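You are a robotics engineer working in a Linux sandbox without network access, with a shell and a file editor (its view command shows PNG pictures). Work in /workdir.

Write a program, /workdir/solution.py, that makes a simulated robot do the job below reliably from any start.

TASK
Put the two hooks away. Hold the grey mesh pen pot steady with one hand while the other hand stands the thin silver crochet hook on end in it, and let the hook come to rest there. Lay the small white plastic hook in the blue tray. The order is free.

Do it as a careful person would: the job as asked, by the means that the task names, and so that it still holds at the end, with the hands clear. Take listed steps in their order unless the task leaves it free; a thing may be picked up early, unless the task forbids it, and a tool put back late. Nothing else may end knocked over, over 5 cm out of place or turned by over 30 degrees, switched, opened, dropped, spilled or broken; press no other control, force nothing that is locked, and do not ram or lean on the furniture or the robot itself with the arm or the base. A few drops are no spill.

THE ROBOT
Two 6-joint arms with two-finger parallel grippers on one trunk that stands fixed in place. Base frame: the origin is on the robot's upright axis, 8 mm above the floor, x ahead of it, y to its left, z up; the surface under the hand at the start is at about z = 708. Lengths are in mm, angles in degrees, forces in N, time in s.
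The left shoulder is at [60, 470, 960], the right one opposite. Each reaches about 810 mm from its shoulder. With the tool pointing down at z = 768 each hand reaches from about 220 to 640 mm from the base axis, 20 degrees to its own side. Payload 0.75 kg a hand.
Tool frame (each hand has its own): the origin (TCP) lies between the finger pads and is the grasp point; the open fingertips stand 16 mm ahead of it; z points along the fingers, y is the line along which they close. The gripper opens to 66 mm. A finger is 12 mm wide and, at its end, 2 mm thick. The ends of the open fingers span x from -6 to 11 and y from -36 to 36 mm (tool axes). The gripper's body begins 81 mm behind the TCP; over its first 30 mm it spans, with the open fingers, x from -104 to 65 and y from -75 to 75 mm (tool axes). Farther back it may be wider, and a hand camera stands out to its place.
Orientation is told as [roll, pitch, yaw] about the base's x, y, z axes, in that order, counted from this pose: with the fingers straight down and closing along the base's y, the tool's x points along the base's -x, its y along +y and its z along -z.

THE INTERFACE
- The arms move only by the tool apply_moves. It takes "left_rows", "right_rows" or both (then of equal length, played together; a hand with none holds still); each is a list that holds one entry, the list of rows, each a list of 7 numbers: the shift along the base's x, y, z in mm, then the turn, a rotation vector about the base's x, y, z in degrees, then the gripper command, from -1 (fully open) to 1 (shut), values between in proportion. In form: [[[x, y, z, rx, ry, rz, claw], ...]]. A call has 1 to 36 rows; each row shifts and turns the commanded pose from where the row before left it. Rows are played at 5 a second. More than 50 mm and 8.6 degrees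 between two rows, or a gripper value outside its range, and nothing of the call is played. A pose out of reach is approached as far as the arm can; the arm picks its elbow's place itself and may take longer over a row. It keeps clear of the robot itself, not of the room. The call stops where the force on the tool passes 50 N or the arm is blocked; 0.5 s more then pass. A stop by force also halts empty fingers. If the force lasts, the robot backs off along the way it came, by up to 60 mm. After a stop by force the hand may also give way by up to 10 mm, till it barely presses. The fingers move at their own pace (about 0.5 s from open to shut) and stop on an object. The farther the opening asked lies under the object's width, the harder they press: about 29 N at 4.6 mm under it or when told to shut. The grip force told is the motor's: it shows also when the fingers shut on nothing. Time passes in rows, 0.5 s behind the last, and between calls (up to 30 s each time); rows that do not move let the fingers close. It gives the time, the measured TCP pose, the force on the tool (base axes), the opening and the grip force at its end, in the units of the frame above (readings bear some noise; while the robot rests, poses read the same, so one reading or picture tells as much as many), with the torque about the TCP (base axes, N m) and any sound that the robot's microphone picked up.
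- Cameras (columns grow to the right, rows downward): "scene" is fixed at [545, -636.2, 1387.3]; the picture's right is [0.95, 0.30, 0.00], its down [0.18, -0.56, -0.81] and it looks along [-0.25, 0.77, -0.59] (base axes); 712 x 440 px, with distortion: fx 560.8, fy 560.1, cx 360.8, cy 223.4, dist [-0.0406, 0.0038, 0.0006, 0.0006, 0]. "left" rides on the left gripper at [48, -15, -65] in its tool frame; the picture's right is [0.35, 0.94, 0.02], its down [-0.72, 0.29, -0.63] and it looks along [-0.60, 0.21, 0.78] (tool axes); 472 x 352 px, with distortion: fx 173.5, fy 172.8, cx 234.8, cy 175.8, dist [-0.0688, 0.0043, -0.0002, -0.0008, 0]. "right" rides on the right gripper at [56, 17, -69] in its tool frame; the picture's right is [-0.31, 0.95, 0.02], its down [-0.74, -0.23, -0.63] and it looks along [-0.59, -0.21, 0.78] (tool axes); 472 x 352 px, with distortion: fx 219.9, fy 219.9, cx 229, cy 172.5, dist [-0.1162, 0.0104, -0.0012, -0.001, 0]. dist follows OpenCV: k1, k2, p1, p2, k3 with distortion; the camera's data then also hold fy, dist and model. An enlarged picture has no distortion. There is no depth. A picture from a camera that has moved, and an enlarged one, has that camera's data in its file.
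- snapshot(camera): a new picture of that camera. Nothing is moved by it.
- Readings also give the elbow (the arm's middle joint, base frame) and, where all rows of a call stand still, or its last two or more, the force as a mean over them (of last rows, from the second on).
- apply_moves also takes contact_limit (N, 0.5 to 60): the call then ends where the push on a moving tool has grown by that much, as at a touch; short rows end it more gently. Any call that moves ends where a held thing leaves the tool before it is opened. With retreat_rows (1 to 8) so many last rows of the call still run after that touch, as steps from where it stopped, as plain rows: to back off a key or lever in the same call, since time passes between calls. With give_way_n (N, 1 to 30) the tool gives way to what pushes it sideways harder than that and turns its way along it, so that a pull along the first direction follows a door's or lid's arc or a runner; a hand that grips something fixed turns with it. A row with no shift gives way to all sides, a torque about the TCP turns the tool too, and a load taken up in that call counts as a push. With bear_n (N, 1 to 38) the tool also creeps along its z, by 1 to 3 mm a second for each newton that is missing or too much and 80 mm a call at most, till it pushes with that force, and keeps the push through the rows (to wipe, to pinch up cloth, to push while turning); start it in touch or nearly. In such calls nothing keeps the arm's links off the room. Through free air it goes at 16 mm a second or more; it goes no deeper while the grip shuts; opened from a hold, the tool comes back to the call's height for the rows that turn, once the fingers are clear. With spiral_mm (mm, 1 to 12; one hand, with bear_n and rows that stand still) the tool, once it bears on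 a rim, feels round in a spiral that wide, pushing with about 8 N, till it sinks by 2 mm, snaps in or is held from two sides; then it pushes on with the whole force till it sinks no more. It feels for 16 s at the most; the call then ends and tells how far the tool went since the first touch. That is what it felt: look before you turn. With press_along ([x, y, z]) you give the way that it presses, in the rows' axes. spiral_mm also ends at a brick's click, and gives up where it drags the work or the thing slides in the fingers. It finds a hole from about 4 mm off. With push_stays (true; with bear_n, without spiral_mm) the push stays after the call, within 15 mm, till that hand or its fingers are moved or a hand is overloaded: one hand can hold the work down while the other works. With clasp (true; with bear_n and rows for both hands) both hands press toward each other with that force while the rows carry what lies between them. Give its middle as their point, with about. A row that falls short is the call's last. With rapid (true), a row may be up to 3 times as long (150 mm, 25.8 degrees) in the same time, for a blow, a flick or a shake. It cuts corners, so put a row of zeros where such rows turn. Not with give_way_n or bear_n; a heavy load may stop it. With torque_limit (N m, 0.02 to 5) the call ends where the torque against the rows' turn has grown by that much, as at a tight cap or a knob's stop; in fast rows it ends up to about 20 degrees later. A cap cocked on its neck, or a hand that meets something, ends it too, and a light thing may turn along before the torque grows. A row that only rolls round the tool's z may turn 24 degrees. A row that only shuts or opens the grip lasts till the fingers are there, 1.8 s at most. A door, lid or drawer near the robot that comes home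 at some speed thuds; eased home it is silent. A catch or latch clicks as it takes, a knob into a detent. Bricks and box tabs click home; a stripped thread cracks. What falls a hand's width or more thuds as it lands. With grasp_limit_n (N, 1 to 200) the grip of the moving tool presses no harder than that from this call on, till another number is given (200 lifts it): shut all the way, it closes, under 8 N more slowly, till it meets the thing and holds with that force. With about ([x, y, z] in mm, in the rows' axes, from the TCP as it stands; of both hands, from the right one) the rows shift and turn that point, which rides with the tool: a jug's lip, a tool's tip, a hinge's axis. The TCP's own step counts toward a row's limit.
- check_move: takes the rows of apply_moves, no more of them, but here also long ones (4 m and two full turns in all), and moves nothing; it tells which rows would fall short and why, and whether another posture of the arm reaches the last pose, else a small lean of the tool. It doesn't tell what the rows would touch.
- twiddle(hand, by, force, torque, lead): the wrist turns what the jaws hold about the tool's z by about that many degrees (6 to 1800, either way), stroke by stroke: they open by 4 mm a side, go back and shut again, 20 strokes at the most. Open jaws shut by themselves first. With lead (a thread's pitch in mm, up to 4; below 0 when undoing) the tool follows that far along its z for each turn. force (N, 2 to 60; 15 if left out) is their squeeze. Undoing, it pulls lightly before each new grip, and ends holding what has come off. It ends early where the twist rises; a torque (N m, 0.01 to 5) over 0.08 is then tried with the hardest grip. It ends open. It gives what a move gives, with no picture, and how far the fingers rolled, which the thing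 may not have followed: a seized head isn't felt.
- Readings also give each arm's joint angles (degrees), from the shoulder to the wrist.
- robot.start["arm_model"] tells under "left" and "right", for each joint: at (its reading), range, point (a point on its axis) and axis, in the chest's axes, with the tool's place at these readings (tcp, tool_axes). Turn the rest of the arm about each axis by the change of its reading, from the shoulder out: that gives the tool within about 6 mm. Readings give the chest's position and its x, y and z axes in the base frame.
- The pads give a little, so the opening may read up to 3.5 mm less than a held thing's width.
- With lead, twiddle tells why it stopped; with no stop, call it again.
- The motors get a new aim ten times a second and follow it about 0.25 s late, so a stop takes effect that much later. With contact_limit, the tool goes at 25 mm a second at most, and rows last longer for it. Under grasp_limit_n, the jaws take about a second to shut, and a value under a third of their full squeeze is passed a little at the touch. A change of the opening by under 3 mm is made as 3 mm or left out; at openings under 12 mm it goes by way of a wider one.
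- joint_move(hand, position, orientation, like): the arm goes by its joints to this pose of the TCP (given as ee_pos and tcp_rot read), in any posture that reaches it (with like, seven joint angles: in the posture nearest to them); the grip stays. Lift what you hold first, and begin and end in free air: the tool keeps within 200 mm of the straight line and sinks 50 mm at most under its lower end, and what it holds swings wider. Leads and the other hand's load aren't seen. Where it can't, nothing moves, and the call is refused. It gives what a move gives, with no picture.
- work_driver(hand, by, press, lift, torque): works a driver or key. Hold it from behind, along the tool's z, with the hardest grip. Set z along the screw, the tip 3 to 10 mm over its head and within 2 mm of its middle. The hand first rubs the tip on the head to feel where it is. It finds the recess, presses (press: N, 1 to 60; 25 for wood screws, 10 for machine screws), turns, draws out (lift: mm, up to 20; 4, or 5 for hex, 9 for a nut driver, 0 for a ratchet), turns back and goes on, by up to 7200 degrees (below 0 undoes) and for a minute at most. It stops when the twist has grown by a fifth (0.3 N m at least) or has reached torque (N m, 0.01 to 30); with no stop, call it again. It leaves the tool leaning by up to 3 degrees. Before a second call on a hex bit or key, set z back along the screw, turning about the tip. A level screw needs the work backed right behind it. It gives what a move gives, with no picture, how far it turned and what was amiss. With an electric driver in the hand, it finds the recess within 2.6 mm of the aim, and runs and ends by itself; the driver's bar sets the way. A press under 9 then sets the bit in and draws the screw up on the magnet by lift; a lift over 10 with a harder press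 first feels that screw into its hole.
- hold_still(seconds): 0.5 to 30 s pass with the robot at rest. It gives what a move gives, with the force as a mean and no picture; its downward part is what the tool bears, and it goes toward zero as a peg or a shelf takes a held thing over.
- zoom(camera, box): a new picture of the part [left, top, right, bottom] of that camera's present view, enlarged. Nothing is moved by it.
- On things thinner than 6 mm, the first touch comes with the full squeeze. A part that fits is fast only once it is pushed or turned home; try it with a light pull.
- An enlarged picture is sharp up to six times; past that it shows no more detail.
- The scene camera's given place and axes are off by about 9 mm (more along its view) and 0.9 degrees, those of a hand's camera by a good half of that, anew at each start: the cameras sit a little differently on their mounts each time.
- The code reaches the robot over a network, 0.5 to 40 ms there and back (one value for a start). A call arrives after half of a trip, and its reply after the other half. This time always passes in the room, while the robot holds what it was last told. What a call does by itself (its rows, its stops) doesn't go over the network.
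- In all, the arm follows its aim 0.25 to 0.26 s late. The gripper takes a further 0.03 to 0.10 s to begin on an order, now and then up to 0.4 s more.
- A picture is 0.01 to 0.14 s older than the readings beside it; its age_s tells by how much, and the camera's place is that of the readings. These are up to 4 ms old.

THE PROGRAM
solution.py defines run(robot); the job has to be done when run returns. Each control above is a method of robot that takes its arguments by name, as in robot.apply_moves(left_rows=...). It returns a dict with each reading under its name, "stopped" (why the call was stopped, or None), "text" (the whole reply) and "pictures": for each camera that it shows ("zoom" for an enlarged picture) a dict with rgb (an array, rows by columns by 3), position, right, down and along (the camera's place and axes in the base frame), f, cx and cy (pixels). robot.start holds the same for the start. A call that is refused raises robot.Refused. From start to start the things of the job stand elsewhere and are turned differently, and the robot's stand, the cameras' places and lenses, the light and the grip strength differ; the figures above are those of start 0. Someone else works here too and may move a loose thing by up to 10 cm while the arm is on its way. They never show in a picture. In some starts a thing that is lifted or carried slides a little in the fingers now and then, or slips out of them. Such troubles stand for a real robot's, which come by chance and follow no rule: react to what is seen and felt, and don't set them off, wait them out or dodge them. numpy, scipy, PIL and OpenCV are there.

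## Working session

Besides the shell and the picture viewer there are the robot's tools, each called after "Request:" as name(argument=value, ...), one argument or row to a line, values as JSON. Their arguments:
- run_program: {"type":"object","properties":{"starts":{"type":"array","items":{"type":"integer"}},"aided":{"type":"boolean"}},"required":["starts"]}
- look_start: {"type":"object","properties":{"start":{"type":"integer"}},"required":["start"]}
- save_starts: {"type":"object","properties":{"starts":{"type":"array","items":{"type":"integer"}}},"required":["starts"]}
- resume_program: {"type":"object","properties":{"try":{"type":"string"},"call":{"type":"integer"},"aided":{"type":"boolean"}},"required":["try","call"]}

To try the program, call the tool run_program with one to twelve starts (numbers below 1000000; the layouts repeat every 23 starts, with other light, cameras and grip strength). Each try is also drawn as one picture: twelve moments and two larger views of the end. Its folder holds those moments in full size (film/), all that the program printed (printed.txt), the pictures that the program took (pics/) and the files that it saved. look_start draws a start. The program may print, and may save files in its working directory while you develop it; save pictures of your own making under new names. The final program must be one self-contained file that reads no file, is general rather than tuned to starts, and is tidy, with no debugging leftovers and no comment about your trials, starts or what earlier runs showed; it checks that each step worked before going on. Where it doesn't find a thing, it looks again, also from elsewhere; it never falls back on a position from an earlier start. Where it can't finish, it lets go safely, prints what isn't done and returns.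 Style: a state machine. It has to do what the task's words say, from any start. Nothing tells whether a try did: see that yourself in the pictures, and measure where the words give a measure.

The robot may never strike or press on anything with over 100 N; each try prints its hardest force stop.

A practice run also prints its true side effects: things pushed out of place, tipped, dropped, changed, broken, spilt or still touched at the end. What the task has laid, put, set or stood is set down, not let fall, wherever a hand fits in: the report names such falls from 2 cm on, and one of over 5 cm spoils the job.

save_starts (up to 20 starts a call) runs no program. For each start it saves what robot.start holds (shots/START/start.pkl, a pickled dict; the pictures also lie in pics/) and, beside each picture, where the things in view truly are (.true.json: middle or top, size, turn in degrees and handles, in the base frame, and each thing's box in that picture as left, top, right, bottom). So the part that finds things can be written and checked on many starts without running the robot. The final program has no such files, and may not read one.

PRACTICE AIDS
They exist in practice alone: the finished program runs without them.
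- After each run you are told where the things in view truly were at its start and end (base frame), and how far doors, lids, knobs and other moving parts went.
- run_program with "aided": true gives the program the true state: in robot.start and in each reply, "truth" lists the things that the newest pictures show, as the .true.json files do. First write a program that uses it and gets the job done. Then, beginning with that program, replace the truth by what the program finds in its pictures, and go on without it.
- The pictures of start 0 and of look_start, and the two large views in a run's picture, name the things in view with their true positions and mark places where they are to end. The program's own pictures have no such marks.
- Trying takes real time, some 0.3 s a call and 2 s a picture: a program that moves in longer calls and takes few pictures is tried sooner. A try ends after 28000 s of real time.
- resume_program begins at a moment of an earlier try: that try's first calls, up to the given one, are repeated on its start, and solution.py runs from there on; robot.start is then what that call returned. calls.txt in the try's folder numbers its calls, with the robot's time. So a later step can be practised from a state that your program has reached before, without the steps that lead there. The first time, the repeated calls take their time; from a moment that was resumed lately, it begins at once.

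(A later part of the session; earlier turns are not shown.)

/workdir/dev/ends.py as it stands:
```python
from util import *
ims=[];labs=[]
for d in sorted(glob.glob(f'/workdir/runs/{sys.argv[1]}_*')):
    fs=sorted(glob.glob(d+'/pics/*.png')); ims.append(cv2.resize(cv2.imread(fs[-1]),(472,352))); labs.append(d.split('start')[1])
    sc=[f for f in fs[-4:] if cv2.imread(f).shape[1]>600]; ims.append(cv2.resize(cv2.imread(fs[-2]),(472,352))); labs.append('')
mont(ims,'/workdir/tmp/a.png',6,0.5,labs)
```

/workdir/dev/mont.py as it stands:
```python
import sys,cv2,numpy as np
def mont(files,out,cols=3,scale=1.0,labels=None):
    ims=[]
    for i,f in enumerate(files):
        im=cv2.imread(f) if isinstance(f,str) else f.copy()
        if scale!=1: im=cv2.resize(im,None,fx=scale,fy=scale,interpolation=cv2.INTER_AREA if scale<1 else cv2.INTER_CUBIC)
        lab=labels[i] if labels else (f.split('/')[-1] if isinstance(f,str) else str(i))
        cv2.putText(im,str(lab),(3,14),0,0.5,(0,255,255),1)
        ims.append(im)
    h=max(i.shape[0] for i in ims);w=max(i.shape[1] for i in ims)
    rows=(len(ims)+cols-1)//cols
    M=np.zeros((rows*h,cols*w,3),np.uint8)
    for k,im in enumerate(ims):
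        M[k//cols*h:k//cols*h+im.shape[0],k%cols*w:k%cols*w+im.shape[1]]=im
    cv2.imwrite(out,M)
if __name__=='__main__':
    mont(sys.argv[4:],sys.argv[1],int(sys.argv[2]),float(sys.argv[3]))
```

Request:
run_program(
  starts=[5007,5008,5009,5010,5011,5012,5013,5014,5015,5016],
)

```text
start 5007: the program ran to its end; ended at 267 s after 181 calls; force stops 0; side effects: none; picture: runs/055_start5007/film.png
truly, at the start (base frame, mm): pen pot middle [356.0, 51.0, 780.0], turned -81.0 degrees; crochet hook middle [314.0, 427.0, 732.0], turned -177.0 degrees; pot top [356.0, 51.0, 734.0], turned -81.0 degrees; white printed hook middle [225.0, 303.0, 745.0], turned 92.0 degrees; blue parts tray top [362.0, 259.0, 733.0], turned -179.0 degrees; plate cleaner bottle trigger middle [484.0, 538.0, 902.0], turned to -0.0 degrees (shut 0.0, open 20.0); press heater switch middle [484.0, 16.0, 762.0], turned to -12.0 degrees (shut -12.0, open 12.0); press handle middle [545.0, -63.0, 866.0], slid to -0.0 (shut 0.0, open 43.0); plate cleaner bottle middle [458.0, 552.0, 837.0], turned 152.0 degrees; blue mounting block middle [429.0, -153.0, 739.0], turned 10.0 degrees; press cord middle [517.0, 103.0, 749.0]; insert press middle [537.0, -44.0, 832.0], turned -3.0 degrees; blue parts tray middle [362.0, 259.0, 743.0], turned -89.0 degrees; press plug middle [514.0, 201.0, 770.0], turned -3.0 degrees; dryer start key middle [479.0, -211.0, 770.0], slid to -0.0 (shut 0.0, open 1.0); kitchen scale tare button middle [493.0, 312.0, 748.0], slid to -0.0 (shut 0.0, open 2.0)
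truly, at the end (base frame, mm): pen pot middle [352.0, 48.0, 780.0], turned -75.0 degrees; crochet hook middle [379.0, 48.0, 795.0], turned -11.0 degrees; white printed hook middle [362.0, 260.0, 749.0], turned 107.0 degrees; blue parts tray top [362.0, 259.0, 733.0], turned -179.0 degrees; blue parts tray middle [362.0, 259.0, 743.0], turned -89.0 degrees; dryer heat dial middle [473.0, -335.0, 780.0], turned to 0.0 degrees (shut 0.0, open 90.0); dryer start key middle [479.0, -211.0, 770.0], slid to -0.0 (shut 0.0, open 1.0); plate cleaner bottle trigger middle [484.0, 538.0, 902.0], turned to -0.0 degrees (shut 0.0, open 20.0); blue mounting block middle [429.0, -153.0, 739.0], turned 10.0 degrees; kitchen scale tare button middle [493.0, 312.0, 748.0], slid to -0.0 (shut 0.0, open 2.0); plate cleaner bottle middle [458.0, 552.0, 837.0], turned 152.0 degrees; press plug middle [514.0, 201.0, 770.0], turned -3.0 degrees; spool dryer middle [558.0, -284.0, 766.0], turned -3.0 degrees; stop key middle [522.0, -524.0, 781.0], slid to -0.0 (shut 0.0, open 1.0); dryer lid middle [584.0, -280.0, 806.0], turned to -0.0 degrees (shut 0.0, open 100.0); print key middle [521.0, -548.0, 781.0], slid to -0.0 (shut 0.0, open 1.0)
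truly, parts that move: plate cleaner bottle trigger turns from 0 (shut) to 20 (open) degrees: -0 at the start, -0 to -0 on the way, -0 at the end; press heater switch turns from -12 (shut) to 12 (open) degrees: -12 at the start, -12 to -12 on the way, -12 at the end; press handle slides from 0 (shut) to 43 (open) mm: -0 at the start, -0 to -0 on the way, -0 at the end; dryer start key slides from 0 (shut) to 1 (open) mm: -0 at the start, -0 to -0 on the way, -0 at the end; kitchen scale tare button slides from 0 (shut) to 2 (open) mm: -0 at the start, -0 to -0 on the way, -0 at the end; dryer lid turns from 0 (shut) to 100 (open) degrees: -0 at the start, -0 to -0 on the way, -0 at the end; dryer heat dial turns from 0 (shut) to 90 (open) degrees: 0 at the start, 0 to 0 on the way, 0 at the end; stop key slides from 0 (shut) to 1 (open) mm: -0 at the start, -0 to -0 on the way, -0 at the end
Setback in PICK_WHITE_HOOK: the white hook is no longer under the hand.

start 5008: the program ran to its end; ended at 299 s after 170 calls; force stops 0; side effects: none; picture: runs/055_start5008/film.png
truly, at the start (base frame, mm): pen pot middle [363.0, 46.0, 852.0], turned 148.0 degrees; crochet hook middle [387.0, 438.0, 804.0], turned -101.0 degrees; pot top [363.0, 46.0, 806.0], turned 148.0 degrees; white printed hook middle [265.0, 363.0, 817.0], turned 99.0 degrees; blue parts tray top [407.0, 254.0, 805.0], turned 143.0 degrees; blue parts tray middle [407.0, 254.0, 816.0], turned -127.0 degrees; plate cleaner bottle trigger middle [548.0, 525.0, 991.0], turned to -0.0 degrees (shut 0.0, open 20.0); kitchen scale tare button middle [535.0, 322.0, 822.0], slid to -0.0 (shut 0.0, open 2.0); press heater switch middle [556.0, -20.0, 837.0], turned to -12.0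 degrees (shut -12.0, open 12.0); plate cleaner bottle middle [523.0, 545.0, 920.0], turned 142.0 degrees; press cord middle [588.0, 78.0, 822.0]; press handle middle [627.0, -104.0, 951.0], slid to -0.0 (shut 0.0, open 47.0); press plug middle [579.0, 185.0, 846.0], turned 0.0 degrees; kitchen scale middle [625.0, 380.0, 811.0], turned -90.0 degrees; insert press middle [617.0, -83.0, 914.0], turned 0.0 degrees; blue mounting block middle [549.0, -209.0, 812.0], turned 0.0 degrees
truly, at the end (base frame, mm): pen pot middle [364.0, 47.0, 852.0], turned 149.0 degrees; crochet hook middle [350.0, 71.0, 867.0], turned -53.0 degrees; pot top [364.0, 47.0, 806.0], turned 149.0 degrees; white printed hook middle [411.0, 255.0, 821.0], turned 99.0 degrees; blue parts tray top [410.0, 253.0, 805.0], turned 143.0 degrees; blue parts tray middle [410.0, 253.0, 816.0], turned -127.0 degrees; kitchen scale tare button middle [535.0, 322.0, 822.0], slid to -0.0 (shut 0.0, open 2.0); plate cleaner bottle trigger middle [548.0, 525.0, 991.0], turned to -0.0 degrees (shut 0.0, open 20.0); plate cleaner bottle middle [523.0, 545.0, 920.0], turned 142.0 degrees; press plug middle [579.0, 185.0, 846.0], turned 0.0 degrees; blue mounting block middle [549.0, -209.0, 812.0], turned 0.0 degrees
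truly, parts that move: plate cleaner bottle trigger turns from 0 (shut) to 20 (open) degrees: -0 at the start, -0 to -0 on the way, -0 at the end; kitchen scale tare button slides from 0 (shut) to 2 (open) mm: -0 at the start, -0 to -0 on the way, -0 at the end; press heater switch turns from -12 (shut) to 12 (open) degrees: -12 at the start, -12 to -12 on the way, -12 at the end; press handle slides from 0 (shut) to 47 (open) mm: -0 at the start, -0 to -0 on the way, -0 at the end; dryer heat dial turns from 0 (shut) to 90 (open) degrees: 0 at the start, 0 to 0 on the way, 0 at the end

start 5009: the program ran to its end; ended at 261 s after 167 calls; force stops 0; side effects: none; picture: runs/055_start5009/film.png
truly, at the start (base frame, mm): pen pot middle [241.0, 41.0, 769.0], turned 117.0 degrees; crochet hook middle [377.0, 397.0, 727.0], turned 85.0 degrees; pot top [241.0, 41.0, 728.0], turned 117.0 degrees; white printed hook middle [372.0, 279.0, 738.0], turned -164.0 degrees; blue parts tray top [387.0, 144.0, 727.0], turned 109.0 degrees; plate cleaner bottle trigger middle [509.0, 498.0, 899.0], turned to -0.0 degrees (shut 0.0, open 20.0); press heater switch middle [495.0, -17.0, 757.0], turned to -12.0 degrees (shut -12.0, open 12.0); press handle middle [557.0, -96.0, 862.0], slid to -0.0 (shut 0.0, open 43.0); blue parts tray middle [387.0, 144.0, 737.0], turned -161.0 degrees; plate cleaner bottle middle [480.0, 506.0, 833.0], turned 165.0 degrees; press cord middle [527.0, 72.0, 744.0]; brass insert middle [421.0, -171.0, 746.0], slid to 0.0 (shut 0.0, open 5.0); press plug middle [523.0, 171.0, 765.0], turned -2.0 degrees; blue mounting block middle [421.0, -171.0, 734.0], turned 44.0 degrees; insert press middle [548.0, -77.0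, 828.0], turned -2.0 degrees; kitchen scale tare button middle [472.0, 302.0, 743.0], slid to -0.0 (shut 0.0, open 2.0)
truly, at the end (base frame, mm): pen pot middle [241.0, 46.0, 769.0], turned 121.0 degrees; crochet hook middle [240.0, 69.0, 783.0], turned 170.0 degrees; pot top [241.0, 46.0, 728.0], turned 121.0 degrees; white printed hook middle [389.0, 142.0, 742.0], turned -179.0 degrees; blue parts tray top [387.0, 144.0, 727.0], turned 109.0 degrees; blue parts tray middle [387.0, 144.0, 737.0], turned -161.0 degrees; brass insert middle [421.0, -171.0, 746.0], slid to 0.0 (shut 0.0, open 5.0); kitchen scale tare button middle [472.0, 302.0, 743.0], slid to -0.0 (shut 0.0, open 2.0); blue mounting block middle [421.0, -171.0, 734.0], turned 44.0 degrees; plate cleaner bottle trigger middle [509.0, 498.0, 899.0], turned to -0.0 degrees (shut 0.0, open 20.0); dryer start key middle [491.0, -246.0, 765.0], slid to -0.0 (shut 0.0, open 1.0); plate cleaner bottle middle [480.0, 506.0, 833.0], turned 165.0 degrees; press plug middle [523.0, 171.0, 765.0], turned -2.0 degrees; spool dryer middle [572.0, -319.0, 761.0], turned -2.0 degrees; light strip switch middle [542.0, -489.0, 779.0], turned to 12.0 degrees (shut -12.0, open 12.0); kitchen scale middle [564.0, 338.0, 733.0], turned -101.0 degrees
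truly, parts that move: plate cleaner bottle trigger turns from 0 (shut) to 20 (open) degrees: -0 at the start, -0 to -0 on the way, -0 at the end; press heater switch turns from -12 (shut) to 12 (open) degrees: -12 at the start, -12 to -12 on the way, -12 at the end; press handle slides from 0 (shut) to 43 (open) mm: -0 at the start, -0 to -0 on the way, -0 at the end; brass insert slides from 0 (shut) to 5 (open) mm: 0 at the start, 0 to 0 on the way, 0 at the end; kitchen scale tare button slides from 0 (shut) to 2 (open) mm: -0 at the start, -0 to -0 on the way, -0 at the end; dryer start key slides from 0 (shut) to 1 (open) mm: -0 at the start, -0 to -0 on the way, -0 at the end; dryer lid turns from 0 (shut) to 100 (open) degrees: -0 at the start, -0 to -0 on the way, -0 at the end; dryer heat dial turns from 0 (shut) to 90 (open) degrees: 0 at the start, 0 to 0 on the way, 0 at the end

start 5010: the program ran to its end; ended at 272 s after 168 calls; force stops 0; side effects: none; picture: runs/055_start5010/film.png
truly, at the start (base frame, mm): pen pot middle [282.0, -87.0, 784.0], turned -130.0 degrees; crochet hook middle [374.0, 400.0, 739.0], turned 135.0 degrees; pot top [282.0, -87.0, 740.0], turned -130.0 degrees; white printed hook middle [304.0, 221.0, 751.0], turned 89.0 degrees; blue parts tray top [384.0, 144.0, 739.0], turned -95.0 degrees; press heater switch middle [460.0, -75.0, 768.0], turned to -12.0 degrees (shut -12.0, open 12.0); press handle middle [516.0, -158.0, 873.0], slid to -0.0 (shut 0.0, open 43.0); plate cleaner bottle trigger middle [539.0, 469.0, 909.0], turned to -0.0 degrees (shut 0.0, open 20.0); press cord middle [499.0, 10.0, 755.0]; press plug middle [502.0, 108.0, 776.0], turned -6.0 degrees; blue parts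 tray middle [384.0, 144.0, 749.0], turned -5.0 degrees; insert press middle [508.0, -138.0, 839.0], turned -6.0 degrees; plate cleaner bottle middle [510.0, 463.0, 844.0], turned -169.0 degrees; dryer plug middle [588.0, 98.0, 776.0], turned -6.0 degrees; kitchen scale tare button middle [477.0, 236.0, 754.0], slid to -0.0 (shut 0.0, open 2.0); blue mounting block middle [434.0, -246.0, 746.0], turned -6.0 degrees
truly, at the end (base frame, mm): pen pot middle [285.0, -89.0, 784.0], turned -135.0 degrees; crochet hook middle [302.0, -73.0, 798.0], turned 121.0 degrees; pot top [285.0, -89.0, 740.0], turned -135.0 degrees; white printed hook middle [385.0, 144.0, 754.0], turned 104.0 degrees; blue parts tray top [384.0, 143.0, 739.0], turned -95.0 degrees; dryer heat dial middle [426.0, -425.0, 786.0], turned to 0.0 degrees (shut 0.0, open 90.0); dryer start key middle [439.0, -301.0, 776.0], slid to -0.0 (shut 0.0, open 1.0); blue mounting block middle [434.0, -246.0, 746.0], turned -6.0 degrees; blue parts tray middle [384.0, 143.0, 749.0], turned -5.0 degrees; kitchen scale tare button middle [477.0, 236.0, 754.0], slid to -0.0 (shut 0.0, open 2.0); spool dryer middle [514.0, -380.0, 772.0], turned -6.0 degrees; plate cleaner bottle middle [510.0, 463.0, 844.0], turned -169.0 degrees; press handle middle [516.0, -158.0, 873.0], slid to -0.0 (shut 0.0, open 43.0); plate cleaner bottle trigger middle [539.0, 469.0, 909.0], turned to -0.0 degrees (shut 0.0, open 20.0); dryer lid middle [540.0, -378.0, 812.0], turned to -0.0 degrees (shut 0.0, open 100.0); light strip switch middle [472.0, -545.0, 790.0], turned to 12.0 degrees (shut -12.0, open 12.0)
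truly, parts that move: press heater switch turns from -12 (shut) to 12 (open) degrees: -12 at the start, -12 to -12 on the way, -12 at the end; press handle slides from 0 (shut) to 43 (open) mm: -0 at the start, -0 to -0 on the way, -0 at the end; plate cleaner bottle trigger turns from 0 (shut) to 20 (open) degrees: -0 at the start, -0 to -0 on the way, -0 at the end; kitchen scale tare button slides from 0 (shut) to 2 (open) mm: -0 at the start, -0 to -0 on the way, -0 at the end; dryer start key slides from 0 (shut) to 1 (open) mm: -0 at the start, -0 to -0 on the way, -0 at the end; dryer heat dial turns from 0 (shut) to 90 (open) degrees: 0 at the start, 0 to 0 on the way, 0 at the end; dryer lid turns from 0 (shut) to 100 (open) degrees: -0 at the start, -0 to -0 on the way, -0 at the end; brass insert slides from 0 (shut) to 5 (open) mm: 0 at the start, 0 to 0 on the way, 0 at the end

start 5011: the program ran to its end; ended at 258 s after 161 calls; force stops 0; side effects: none; picture: runs/055_start5011/film.png
truly, at the start (base frame, mm): pen pot middle [393.0, -62.0, 834.0], turned 159.0 degrees; crochet hook middle [397.0, 460.0, 789.0], turned 25.0 degrees; pot top [393.0, -62.0, 790.0], turned 159.0 degrees; white printed hook middle [264.0, 276.0, 801.0], turned 130.0 degrees; blue parts tray top [430.0, 213.0, 789.0], turned 171.0 degrees; plate cleaner bottle trigger middle [544.0, 560.0, 973.0], turned to -0.0 degrees (shut 0.0, open 20.0); plate cleaner bottle middle [512.0, 560.0, 902.0], turned -179.0 degrees; kitchen scale tare button middle [508.0, 328.0, 806.0], slid to -0.0 (shut 0.0, open 2.0); press heater switch middle [564.0, -7.0, 821.0], turned to -12.0 degrees (shut -12.0, open 12.0); blue parts tray middle [430.0,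 213.0, 800.0], turned -99.0 degrees; press handle middle [637.0, -87.0, 934.0], slid to -0.0 (shut 0.0, open 46.0); kitchen scale middle [597.0, 385.0, 795.0], turned -90.0 degrees; press cord middle [593.0, 90.0, 807.0]; lid middle [637.0, 538.0, 827.0], turned -104.0 degrees; press plug middle [581.0, 195.0, 829.0], turned 2.0 degrees; insert press middle [626.0, -67.0, 897.0], turned 2.0 degrees
truly, at the end (base frame, mm): pen pot middle [390.0, -64.0, 834.0], turned 163.0 degrees; crochet hook middle [400.0, -42.0, 846.0], turned -30.0 degrees; pot top [390.0, -64.0, 790.0], turned 163.0 degrees; white printed hook middle [430.0, 214.0, 805.0], turned 132.0 degrees; blue parts tray top [430.0, 213.0, 789.0], turned 171.0 degrees; blue parts tray middle [430.0, 213.0, 800.0], turned -99.0 degrees; kitchen scale tare button middle [508.0, 328.0, 806.0], slid to -0.0 (shut 0.0, open 2.0); plate cleaner bottle middle [512.0, 560.0, 902.0], turned -179.0 degrees; plate cleaner bottle trigger middle [544.0, 560.0, 973.0], turned to -0.0 degrees (shut 0.0, open 20.0); blue mounting block middle [563.0, -193.0, 796.0], turned 2.0 degrees; press plug middle [581.0, 195.0, 829.0], turned 2.0 degrees
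truly, parts that move: plate cleaner bottle trigger turns from 0 (shut) to 20 (open) degrees: -0 at the start, -0 to -0 on the way, -0 at the end; kitchen scale tare button slides from 0 (shut) to 2 (open) mm: -0 at the start, -0 to -0 on the way, -0 at the end; press heater switch turns from -12 (shut) to 12 (open) degrees: -12 at the start, -12 to -12 on the way, -12 at the end; press handle slides from 0 (shut) to 46 (open) mm: -0 at the start, -0 to -0 on the way, -0 at the end; dryer lid turns from 0 (shut) to 100 (open) degrees: -0 at the start, -0 to -0 on the way, -0 at the end

start 5012: the program ran to its end; ended at 266 s after 167 calls; force stops 0; side effects: none; picture: runs/055_start5012/film.png
truly, at the start (base frame, mm): pen pot middle [371.0, -77.0, 858.0], turned 178.0 degrees; crochet hook middle [466.0, 459.0, 811.0], turned -34.0 degrees; pot top [371.0, -77.0, 812.0], turned 178.0 degrees; white printed hook middle [412.0, 346.0, 823.0], turned -162.0 degrees; blue parts tray top [356.0, 139.0, 811.0], turned -113.0 degrees; blue parts tray middle [356.0, 139.0, 823.0], turned -23.0 degrees; plate cleaner bottle trigger middle [590.0, 514.0, 1001.0], turned to -0.0 degrees (shut 0.0, open 20.0); kitchen scale tare button middle [546.0, 270.0, 828.0], slid to -0.0 (shut 0.0, open 2.0); plate cleaner bottle middle [560.0, 528.0, 928.0], turned 156.0 degrees; press heater switch middle [552.0, -73.0, 844.0], turned to -12.0 degrees (shut -12.0, open 12.0); press plug middle [588.0, 134.0, 853.0], turned -3.0 degrees; press handle middle [619.0, -163.0, 961.0], slid to -0.0 (shut 0.0, open 48.0); press cord middle [590.0, 24.0, 829.0]; kitchen scale middle [642.0, 324.0, 818.0], turned -93.0 degrees; insert press middle [610.0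, -141.0, 923.0], turned -3.0 degrees; blue mounting block middle [533.0, -265.0, 819.0], turned -3.0 degrees
truly, at the end (base frame, mm): pen pot middle [369.0, -76.0, 858.0], turned 180.0 degrees; crochet hook middle [382.0, -55.0, 871.0], turned -169.0 degrees; pot top [369.0, -76.0, 812.0], turned 180.0 degrees; white printed hook middle [357.0, 137.0, 828.0], turned -162.0 degrees; blue parts tray top [356.0, 138.0, 811.0], turned -113.0 degrees; blue parts tray middle [356.0, 138.0, 823.0], turned -23.0 degrees; blue mounting block middle [533.0, -265.0, 819.0], turned -3.0 degrees; dryer heat dial middle [534.0, -466.0, 864.0], turned to 0.0 degrees (shut 0.0, open 90.0); kitchen scale tare button middle [546.0, 270.0, 828.0], slid to -0.0 (shut 0.0, open 2.0); plate cleaner bottle middle [560.0, 528.0, 928.0], turned 156.0 degrees
truly, parts that move: plate cleaner bottle trigger turns from 0 (shut) to 20 (open) degrees: -0 at the start, -0 to -0 on the way, -0 at the end; kitchen scale tare button slides from 0 (shut) to 2 (open) mm: -0 at the start, -0 to -0 on the way, -0 at the end; press heater switch turns from -12 (shut) to 12 (open) degrees: -12 at the start, -12 to -12 on the way, -12 at the end; press handle slides from 0 (shut) to 48 (open) mm: -0 at the start, -0 to -0 on the way, -0 at the end; dryer start key slides from 0 (shut) to 2 (open) mm: -0 at the start, -0 to -0 on the way, -0 at the end; dryer lid turns from 0 (shut) to 100 (open) degrees: -0 at the start, -0 to -0 on the way, -0 at the end; dryer heat dial turns from 0 (shut) to 90 (open) degrees: 0 at the start, 0 to 0 on the way, 0 at the end

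start 5013: the program ran to its end; ended at 587 s after 347 calls; force stops 0; side effects: none; picture: runs/055_start5013/film.png
truly, at the start (base frame, mm): pen pot middle [626.0, 269.0, 866.0], turned 75.0 degrees; crochet hook middle [403.0, 573.0, 817.0], turned -2.0 degrees; pot top [626.0, 269.0, 818.0], turned 75.0 degrees; white printed hook middle [355.0, 481.0, 830.0], turned -153.0 degrees; blue parts tray top [541.0, 416.0, 817.0], turned -79.0 degrees; blue parts tray middle [541.0, 416.0, 828.0], turned 11.0 degrees; kitchen scale tare button middle [634.0, 505.0, 835.0], slid to -0.0 (shut 0.0, open 2.0); press plug middle [694.0, 373.0, 859.0], turned 7.0 degrees; press cord middle [716.0, 266.0, 835.0]
truly, at the end (base frame, mm): pen pot middle [630.0, 266.0, 866.0], turned 75.0 degrees; crochet hook middle [630.0, 264.0, 871.0], turned -80.0 degrees; pot top [630.0, 266.0, 818.0], turned 75.0 degrees; white printed hook middle [541.0, 415.0, 834.0], turned -169.0 degrees; blue parts tray top [541.0, 416.0, 817.0], turned -79.0 degrees; blue parts tray middle [541.0, 416.0, 828.0], turned 11.0 degrees
truly, parts that move: kitchen scale tare button slides from 0 (shut) to 2 (open) mm: -0 at the start, -0 to -0 on the way, -0 at the end; press handle slides from 0 (shut) to 47 (open) mm: -0 at the start, -0 to -0 on the way, -0 at the end; brass insert slides from 0 (shut) to 6 (open) mm: 0 at the start, 0 to 0 on the way, 0 at the end; dryer start key slides from 0 (shut) to 2 (open) mm: -0 at the start, -0 to -0 on the way, -0 at the end; press heater switch turns from -12 (shut) to 12 (open) degrees: -12 at the start, -12 to -12 on the way, -12 at the end; dryer heat dial turns from 0 (shut) to 90 (open) degrees: 0 at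 the start, 0 to 0 on the way, 0 at the end; plate cleaner bottle trigger turns from 0 (shut) to 20 (open) degrees: -0 at the start, -0 to -0 on the way, -0 at the end; dryer lid turns from 0 (shut) to 100 (open) degrees: -0 at the start, -0 to -0 on the way, -0 at the end
Setback in PICK_WHITE_HOOK: the white hook is no longer under the hand.

start 5014: the program ran to its end; ended at 311 s after 212 calls; force stops 0; side effects: none; picture: runs/055_start5014/film.png
truly, at the start (base frame, mm): pen pot middle [298.0, -66.0, 758.0], turned -126.0 degrees; crochet hook middle [622.0, 141.0, 710.0], turned -93.0 degrees; pot top [298.0, -66.0, 712.0], turned -126.0 degrees; white printed hook middle [523.0, 180.0, 723.0], turned 51.0 degrees; blue parts tray top [450.0, 9.0, 710.0], turned 156.0 degrees; blue parts tray middle [450.0, 9.0, 720.0], turned -114.0 degrees; press handle middle [461.0, -350.0, 842.0], slid to -0.0 (shut 0.0, open 42.0); press heater switch middle [462.0, -252.0, 739.0], turned to -12.0 degrees (shut -12.0, open 12.0); press plug middle [598.0, -127.0, 747.0], turned -41.0 degrees; press cord middle [541.0, -205.0, 726.0]; insert press middle [466.0, -330.0, 809.0], turned -41.0 degrees; blue mounting block middle [346.0, -375.0, 717.0], turned -41.0 degrees; dryer plug middle [662.0, -182.0, 747.0], turned -41.0 degrees; kitchen scale tare button middle [651.0, 12.0, 726.0], slid to -0.0 (shut 0.0, open 2.0); dryer start key middle [319.0, -423.0, 747.0], slid to -0.0 (shut 0.0, open 1.0)
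truly, at the end (base frame, mm): pen pot middle [297.0, -67.0, 758.0], turned -125.0 degrees; crochet hook middle [285.0, -45.0, 772.0], turned -19.0 degrees; pot top [297.0, -67.0, 712.0], turned -125.0 degrees; white printed hook middle [453.0, 6.0, 727.0], turned 51.0 degrees; blue parts tray top [450.0, 9.0, 710.0], turned 156.0 degrees; dryer start key middle [319.0, -423.0, 747.0], slid to -0.0 (shut 0.0, open 1.0); dryer heat dial middle [239.0, -516.0, 757.0], turned to 0.0 degrees (shut 0.0, open 90.0); blue mounting block middle [346.0, -375.0, 717.0], turned -41.0 degrees; press handle middle [461.0, -350.0, 842.0], slid to -0.0 (shut 0.0, open 42.0); spool dryer middle [335.0, -528.0, 743.0], turned -41.0 degrees; dryer lid middle [358.0, -542.0, 783.0], turned to -0.0 degrees (shut 0.0, open 100.0); grey filament spool middle [361.0, -545.0, 736.0], turned -121.0 degrees; insert press middle [466.0, -330.0, 809.0], turned -41.0 degrees; press heater switch middle [462.0, -252.0, 739.0], turned to -12.0 degrees (shut -12.0, open 12.0); light strip switch middle [209.0, -639.0, 760.0], turned to 12.0 degrees (shut -12.0, open 12.0); model dial middle [215.0, -665.0, 767.0], turned to 0.0 degrees (shut 0.0, open 90.0)
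truly, parts that move: press handle slides from 0 (shut) to 42 (open) mm: -0 at the start, -0 to -0 on the way, -0 at the end; press heater switch turns from -12 (shut) to 12 (open) degrees: -12 at the start, -12 to -12 on the way, -12 at the end; kitchen scale tare button slides from 0 (shut) to 2 (open) mm: -0 at the start, -0 to -0 on the way, -0 at the end; dryer start key slides from 0 (shut) to 1 (open) mm: -0 at the start, -0 to -0 on the way, -0 at the end; dryer heat dial turns from 0 (shut) to 90 (open) degrees: 0 at the start, 0 to 0 on the way, 0 at the end; dryer lid turns from 0 (shut) to 100 (open) degrees: -0 at the start, -0 to -0 on the way, -0 at the end; light strip switch turns from -12 (shut) to 12 (open) degrees: 12 at the start, 12 to 12 on the way, 12 at the end; heat key slides from 0 (shut) to 1 (open) mm: -0 at the start, -0 to -0 on the way, -0 at the end
Setback in PICK_CROCHET_HOOK: the crochet hook is no longer under the hand.

start 5015: the program ran to its end; ended at 464 s after 282 calls; force stops 0; side effects: none; picture: runs/055_start5015/film.png
truly, at the start (base frame, mm): pen pot middle [465.0, -125.0, 857.0], turned -134.0 degrees; crochet hook middle [370.0, 457.0, 806.0], turned -132.0 degrees; pot top [465.0, -125.0, 807.0], turned -134.0 degrees; white printed hook middle [319.0, 211.0, 819.0], turned 62.0 degrees; blue parts tray top [442.0, 162.0, 806.0], turned -93.0 degrees; blue parts tray middle [442.0, 162.0, 817.0], turned -3.0 degrees; kitchen scale tare button middle [579.0, 232.0, 823.0], slid to -0.0 (shut 0.0, open 2.0); press heater switch middle [625.0, -82.0, 838.0], turned to -12.0 degrees (shut -12.0, open 12.0); press plug middle [641.0, 125.0, 847.0], turned 2.0 degrees; kitchen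 scale middle [654.0, 310.0, 812.0], turned -77.0 degrees; plate cleaner bottle middle [587.0, 540.0, 922.0], turned -135.0 degrees; press cord middle [654.0, 17.0, 824.0]; plate cleaner bottle trigger middle [610.0, 563.0, 993.0], turned to -0.0 degrees (shut 0.0, open 20.0); press handle middle [699.0, -164.0, 954.0], slid to -0.0 (shut 0.0, open 47.0); insert press middle [688.0, -143.0, 916.0], turned 2.0 degrees; blue mounting block middle [624.0, -272.0, 813.0], turned 2.0 degrees
truly, at the end (base frame, mm): pen pot middle [464.0, -126.0, 857.0], turned -134.0 degrees; crochet hook middle [491.0, -113.0, 875.0], turned 15.0 degrees; pot top [464.0, -126.0, 807.0], turned -134.0 degrees; white printed hook middle [443.0, 161.0, 823.0], turned 46.0 degrees; blue parts tray top [442.0, 162.0, 806.0], turned -93.0 degrees; blue parts tray middle [442.0, 162.0, 817.0], turned -3.0 degrees; kitchen scale tare button middle [579.0, 232.0, 823.0], slid to -0.0 (shut 0.0, open 2.0)
truly, parts that move: kitchen scale tare button slides from 0 (shut) to 2 (open) mm: -0 at the start, -0 to -0 on the way, -0 at the end; press heater switch turns from -12 (shut) to 12 (open) degrees: -12 at the start, -12 to -12 on the way, -12 at the end; plate cleaner bottle trigger turns from 0 (shut) to 20 (open) degrees: -0 at the start, -0 to -0 on the way, -0 at the end; press handle slides from 0 (shut) to 47 (open) mm: -0 at the start, -0 to -0 on the way, -0 at the end; dryer start key slides from 0 (shut) to 2 (open) mm: -0 at the start, -0 to -0 on the way, -0 at the end; dryer lid turns from 0 (shut) to 100 (open) degrees: -0 at the start, -0 to -0 on the way, -0 at the end
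Setback in PICK_WHITE_HOOK: the white hook is not where it was seen.
Setback in PICK_WHITE_HOOK: the white hook is no longer under the hand.

start 5016: the program ran to its end; ended at 261 s after 166 calls; force stops 0; side effects: none; picture: runs/055_start5016/film.png
truly, at the start (base frame, mm): pen pot middle [410.0, -107.0, 869.0], turned 72.0 degrees; crochet hook middle [437.0, 358.0, 819.0], turned 151.0 degrees; pot top [410.0, -107.0, 820.0], turned 72.0 degrees; white printed hook middle [332.0, 411.0, 832.0], turned -8.0 degrees; blue parts tray top [406.0, 129.0, 819.0], turned -91.0 degrees; blue parts tray middle [406.0, 129.0, 830.0], turned -1.0 degrees; kitchen scale tare button middle [560.0, 259.0, 836.0], slid to -0.0 (shut 0.0, open 2.0); press heater switch middle [617.0, -64.0, 852.0], turned to -12.0 degrees (shut -12.0, open 12.0); press cord middle [642.0, 37.0, 837.0]; press plug middle [624.0, 146.0, 861.0], turned 5.0 degrees; kitchen scale middle [636.0, 337.0, 826.0], turned -77.0 degrees; plate cleaner bottle trigger middle [604.0, 543.0, 1009.0], turned to -0.0 degrees (shut 0.0, open 20.0); press handle middle [696.0, -144.0, 969.0], slid to -0.0 (shut 0.0, open 48.0); blue mounting block middle [568.0, -265.0, 827.0], turned 37.0 degrees; plate cleaner bottle middle [574.0, 556.0, 936.0], turned 156.0 degrees; insert press middle [684.0, -123.0, 931.0], turned 5.0 degrees
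truly, at the end (base frame, mm): pen pot middle [412.0, -103.0, 869.0], turned 73.0 degrees; crochet hook middle [395.0, -84.0, 883.0], turned -9.0 degrees; pot top [412.0, -103.0, 820.0], turned 73.0 degrees; white printed hook middle [405.0, 126.0, 836.0], turned -7.0 degrees; blue parts tray top [406.0, 129.0, 819.0], turned -91.0 degrees; blue parts tray middle [406.0, 129.0, 830.0], turned -1.0 degrees; kitchen scale tare button middle [560.0, 259.0, 836.0], slid to -0.0 (shut 0.0, open 2.0); blue mounting block middle [568.0, -265.0, 827.0], turned 37.0 degrees; plate cleaner bottle middle [574.0, 556.0, 936.0], turned 156.0 degrees; plate cleaner bottle trigger middle [604.0, 543.0, 1009.0], turned to -0.0 degrees (shut 0.0, open 20.0)
truly, parts that move: kitchen scale tare button slides from 0 (shut) to 2 (open) mm: -0 at the start, -0 to -0 on the way, -0 at the end; press heater switch turns from -12 (shut) to 12 (open) degrees: -12 at the start, -12 to -12 on the way, -12 at the end; plate cleaner bottle trigger turns from 0 (shut) to 20 (open) degrees: -0 at the start, -0 to -0 on the way, -0 at the end; press handle slides from 0 (shut) to 48 (open) mm: -0 at the start, -0 to -0 on the way, -0 at the end; dryer lid turns from 0 (shut) to 100 (open) degrees: -0 at the start, -0 to -0 on the way, -0 at the end
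```

```bash
cd /workdir/dev && cp /workdir/solution.py final_055.py && rm -rf src_055 && cp -r src src_055; python3 ends.py 055; cmp /workdir/solution.py ../runs/055_start5016/solution.py && echo same; tail -n 5 ../runs/055_*/printed.txt
```

```text
same
==> ../runs/055_start5007/printed.txt <==
Setback in PICK_WHITE_HOOK: the white hook is no longer under the hand.

==> ../runs/055_start5008/printed.txt <==

==> ../runs/055_start5009/printed.txt <==

==> ../runs/055_start5010/printed.txt <==

==> ../runs/055_start5011/printed.txt <==

==> ../runs/055_start5012/printed.txt <==

==> ../runs/055_start5013/printed.txt <==
Setback in PICK_WHITE_HOOK: the white hook is no longer under the hand.

==> ../runs/055_start5014/printed.txt <==
Setback in PICK_CROCHET_HOOK: the crochet hook is no longer under the hand.

==> ../runs/055_start5015/printed.txt <==
Setback in PICK_WHITE_HOOK: the white hook is not where it was seen.
Setback in PICK_WHITE_HOOK: the white hook is no longer under the hand.

==> ../runs/055_start5016/printed.txt <==
```

View /workdir/tmp/a.png

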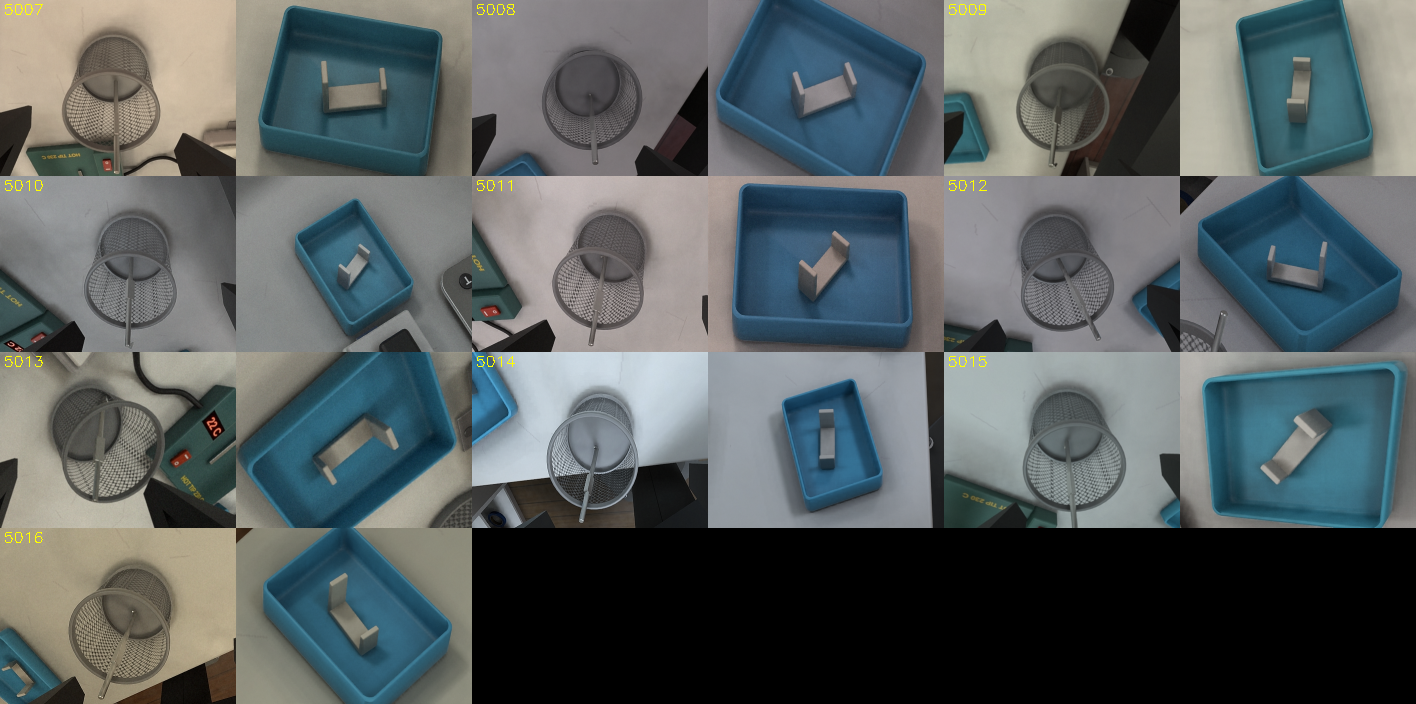

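View /workdir/runs/055_start5013/film.png

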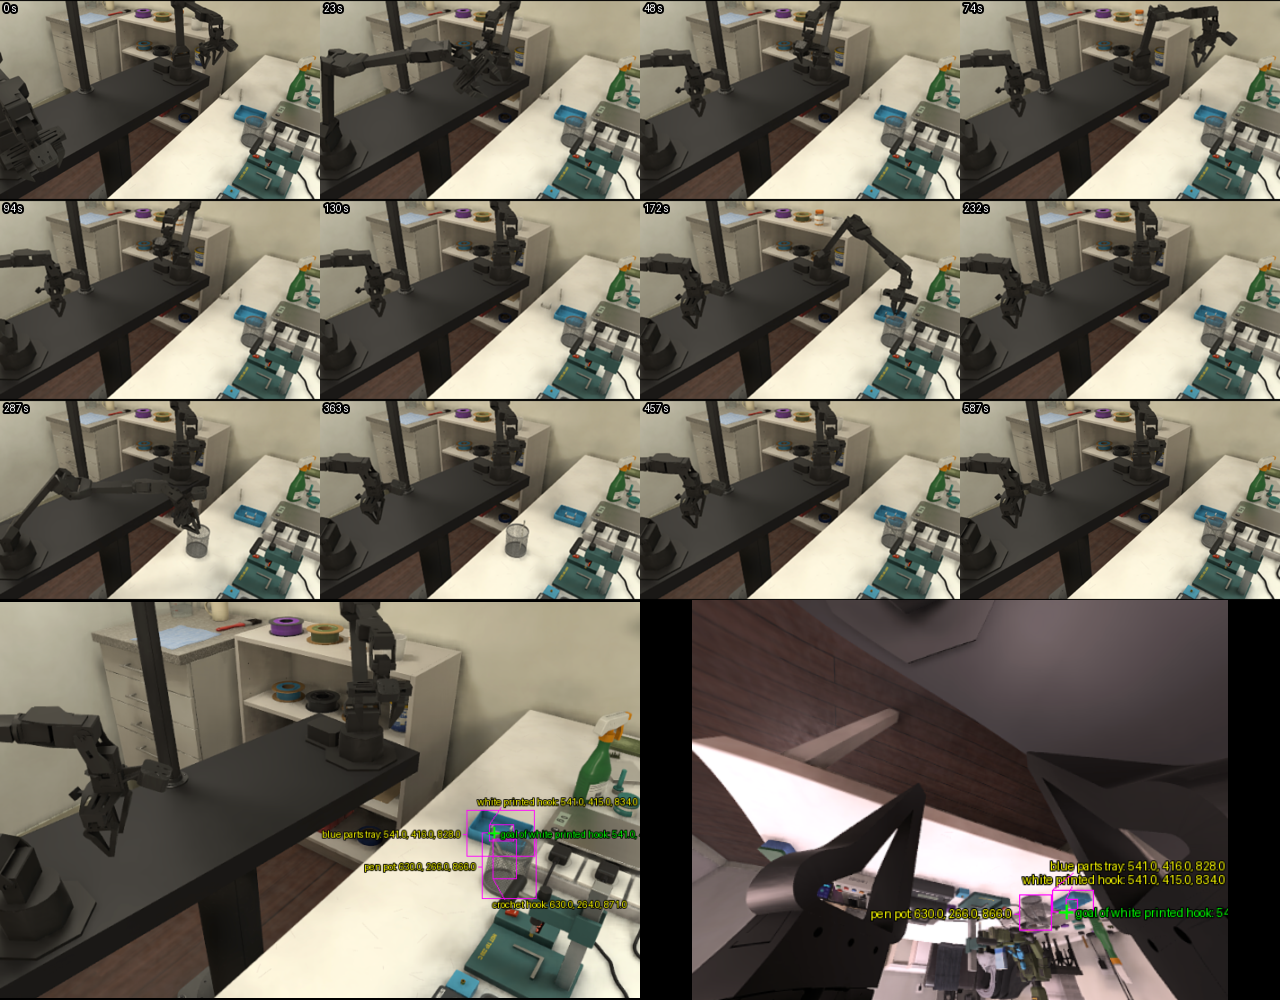

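View /workdir/runs/055_start5015/film.png

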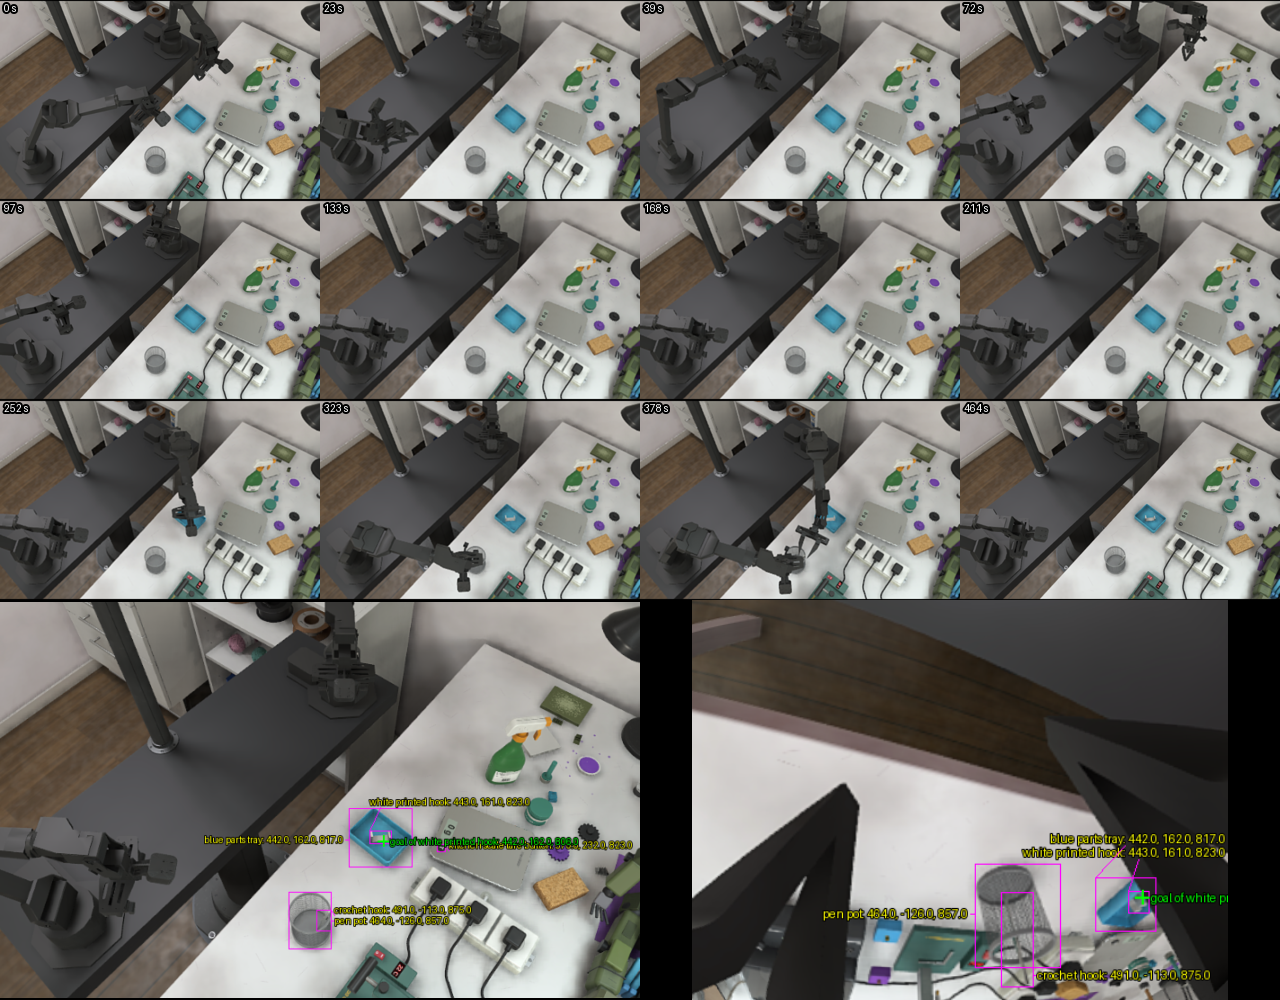

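```bash
cd /workdir/dev && python3 - <<'EOF'
from util import *
d='/workdir/runs/055_start5015/'
L=[l.split() for l in open(d+'calls.txt')]
calls=[l for l in L if l[-1] in('zoom','snapshot')]
fs=[f for f in sorted(glob.glob(d+'pics/*.png')) if '/000_' not in f]
sel=[(c,f) for c,f in zip(calls,fs) if 95<float(c[1])<250]
print(len(sel))
mont([cv2.resize(cv2.imread(f),(472,352)) for c,f in sel],'/workdir/tmp/a.png',10,0.32,[c[0] for c,f in sel])
EOF
```

```text
79
```

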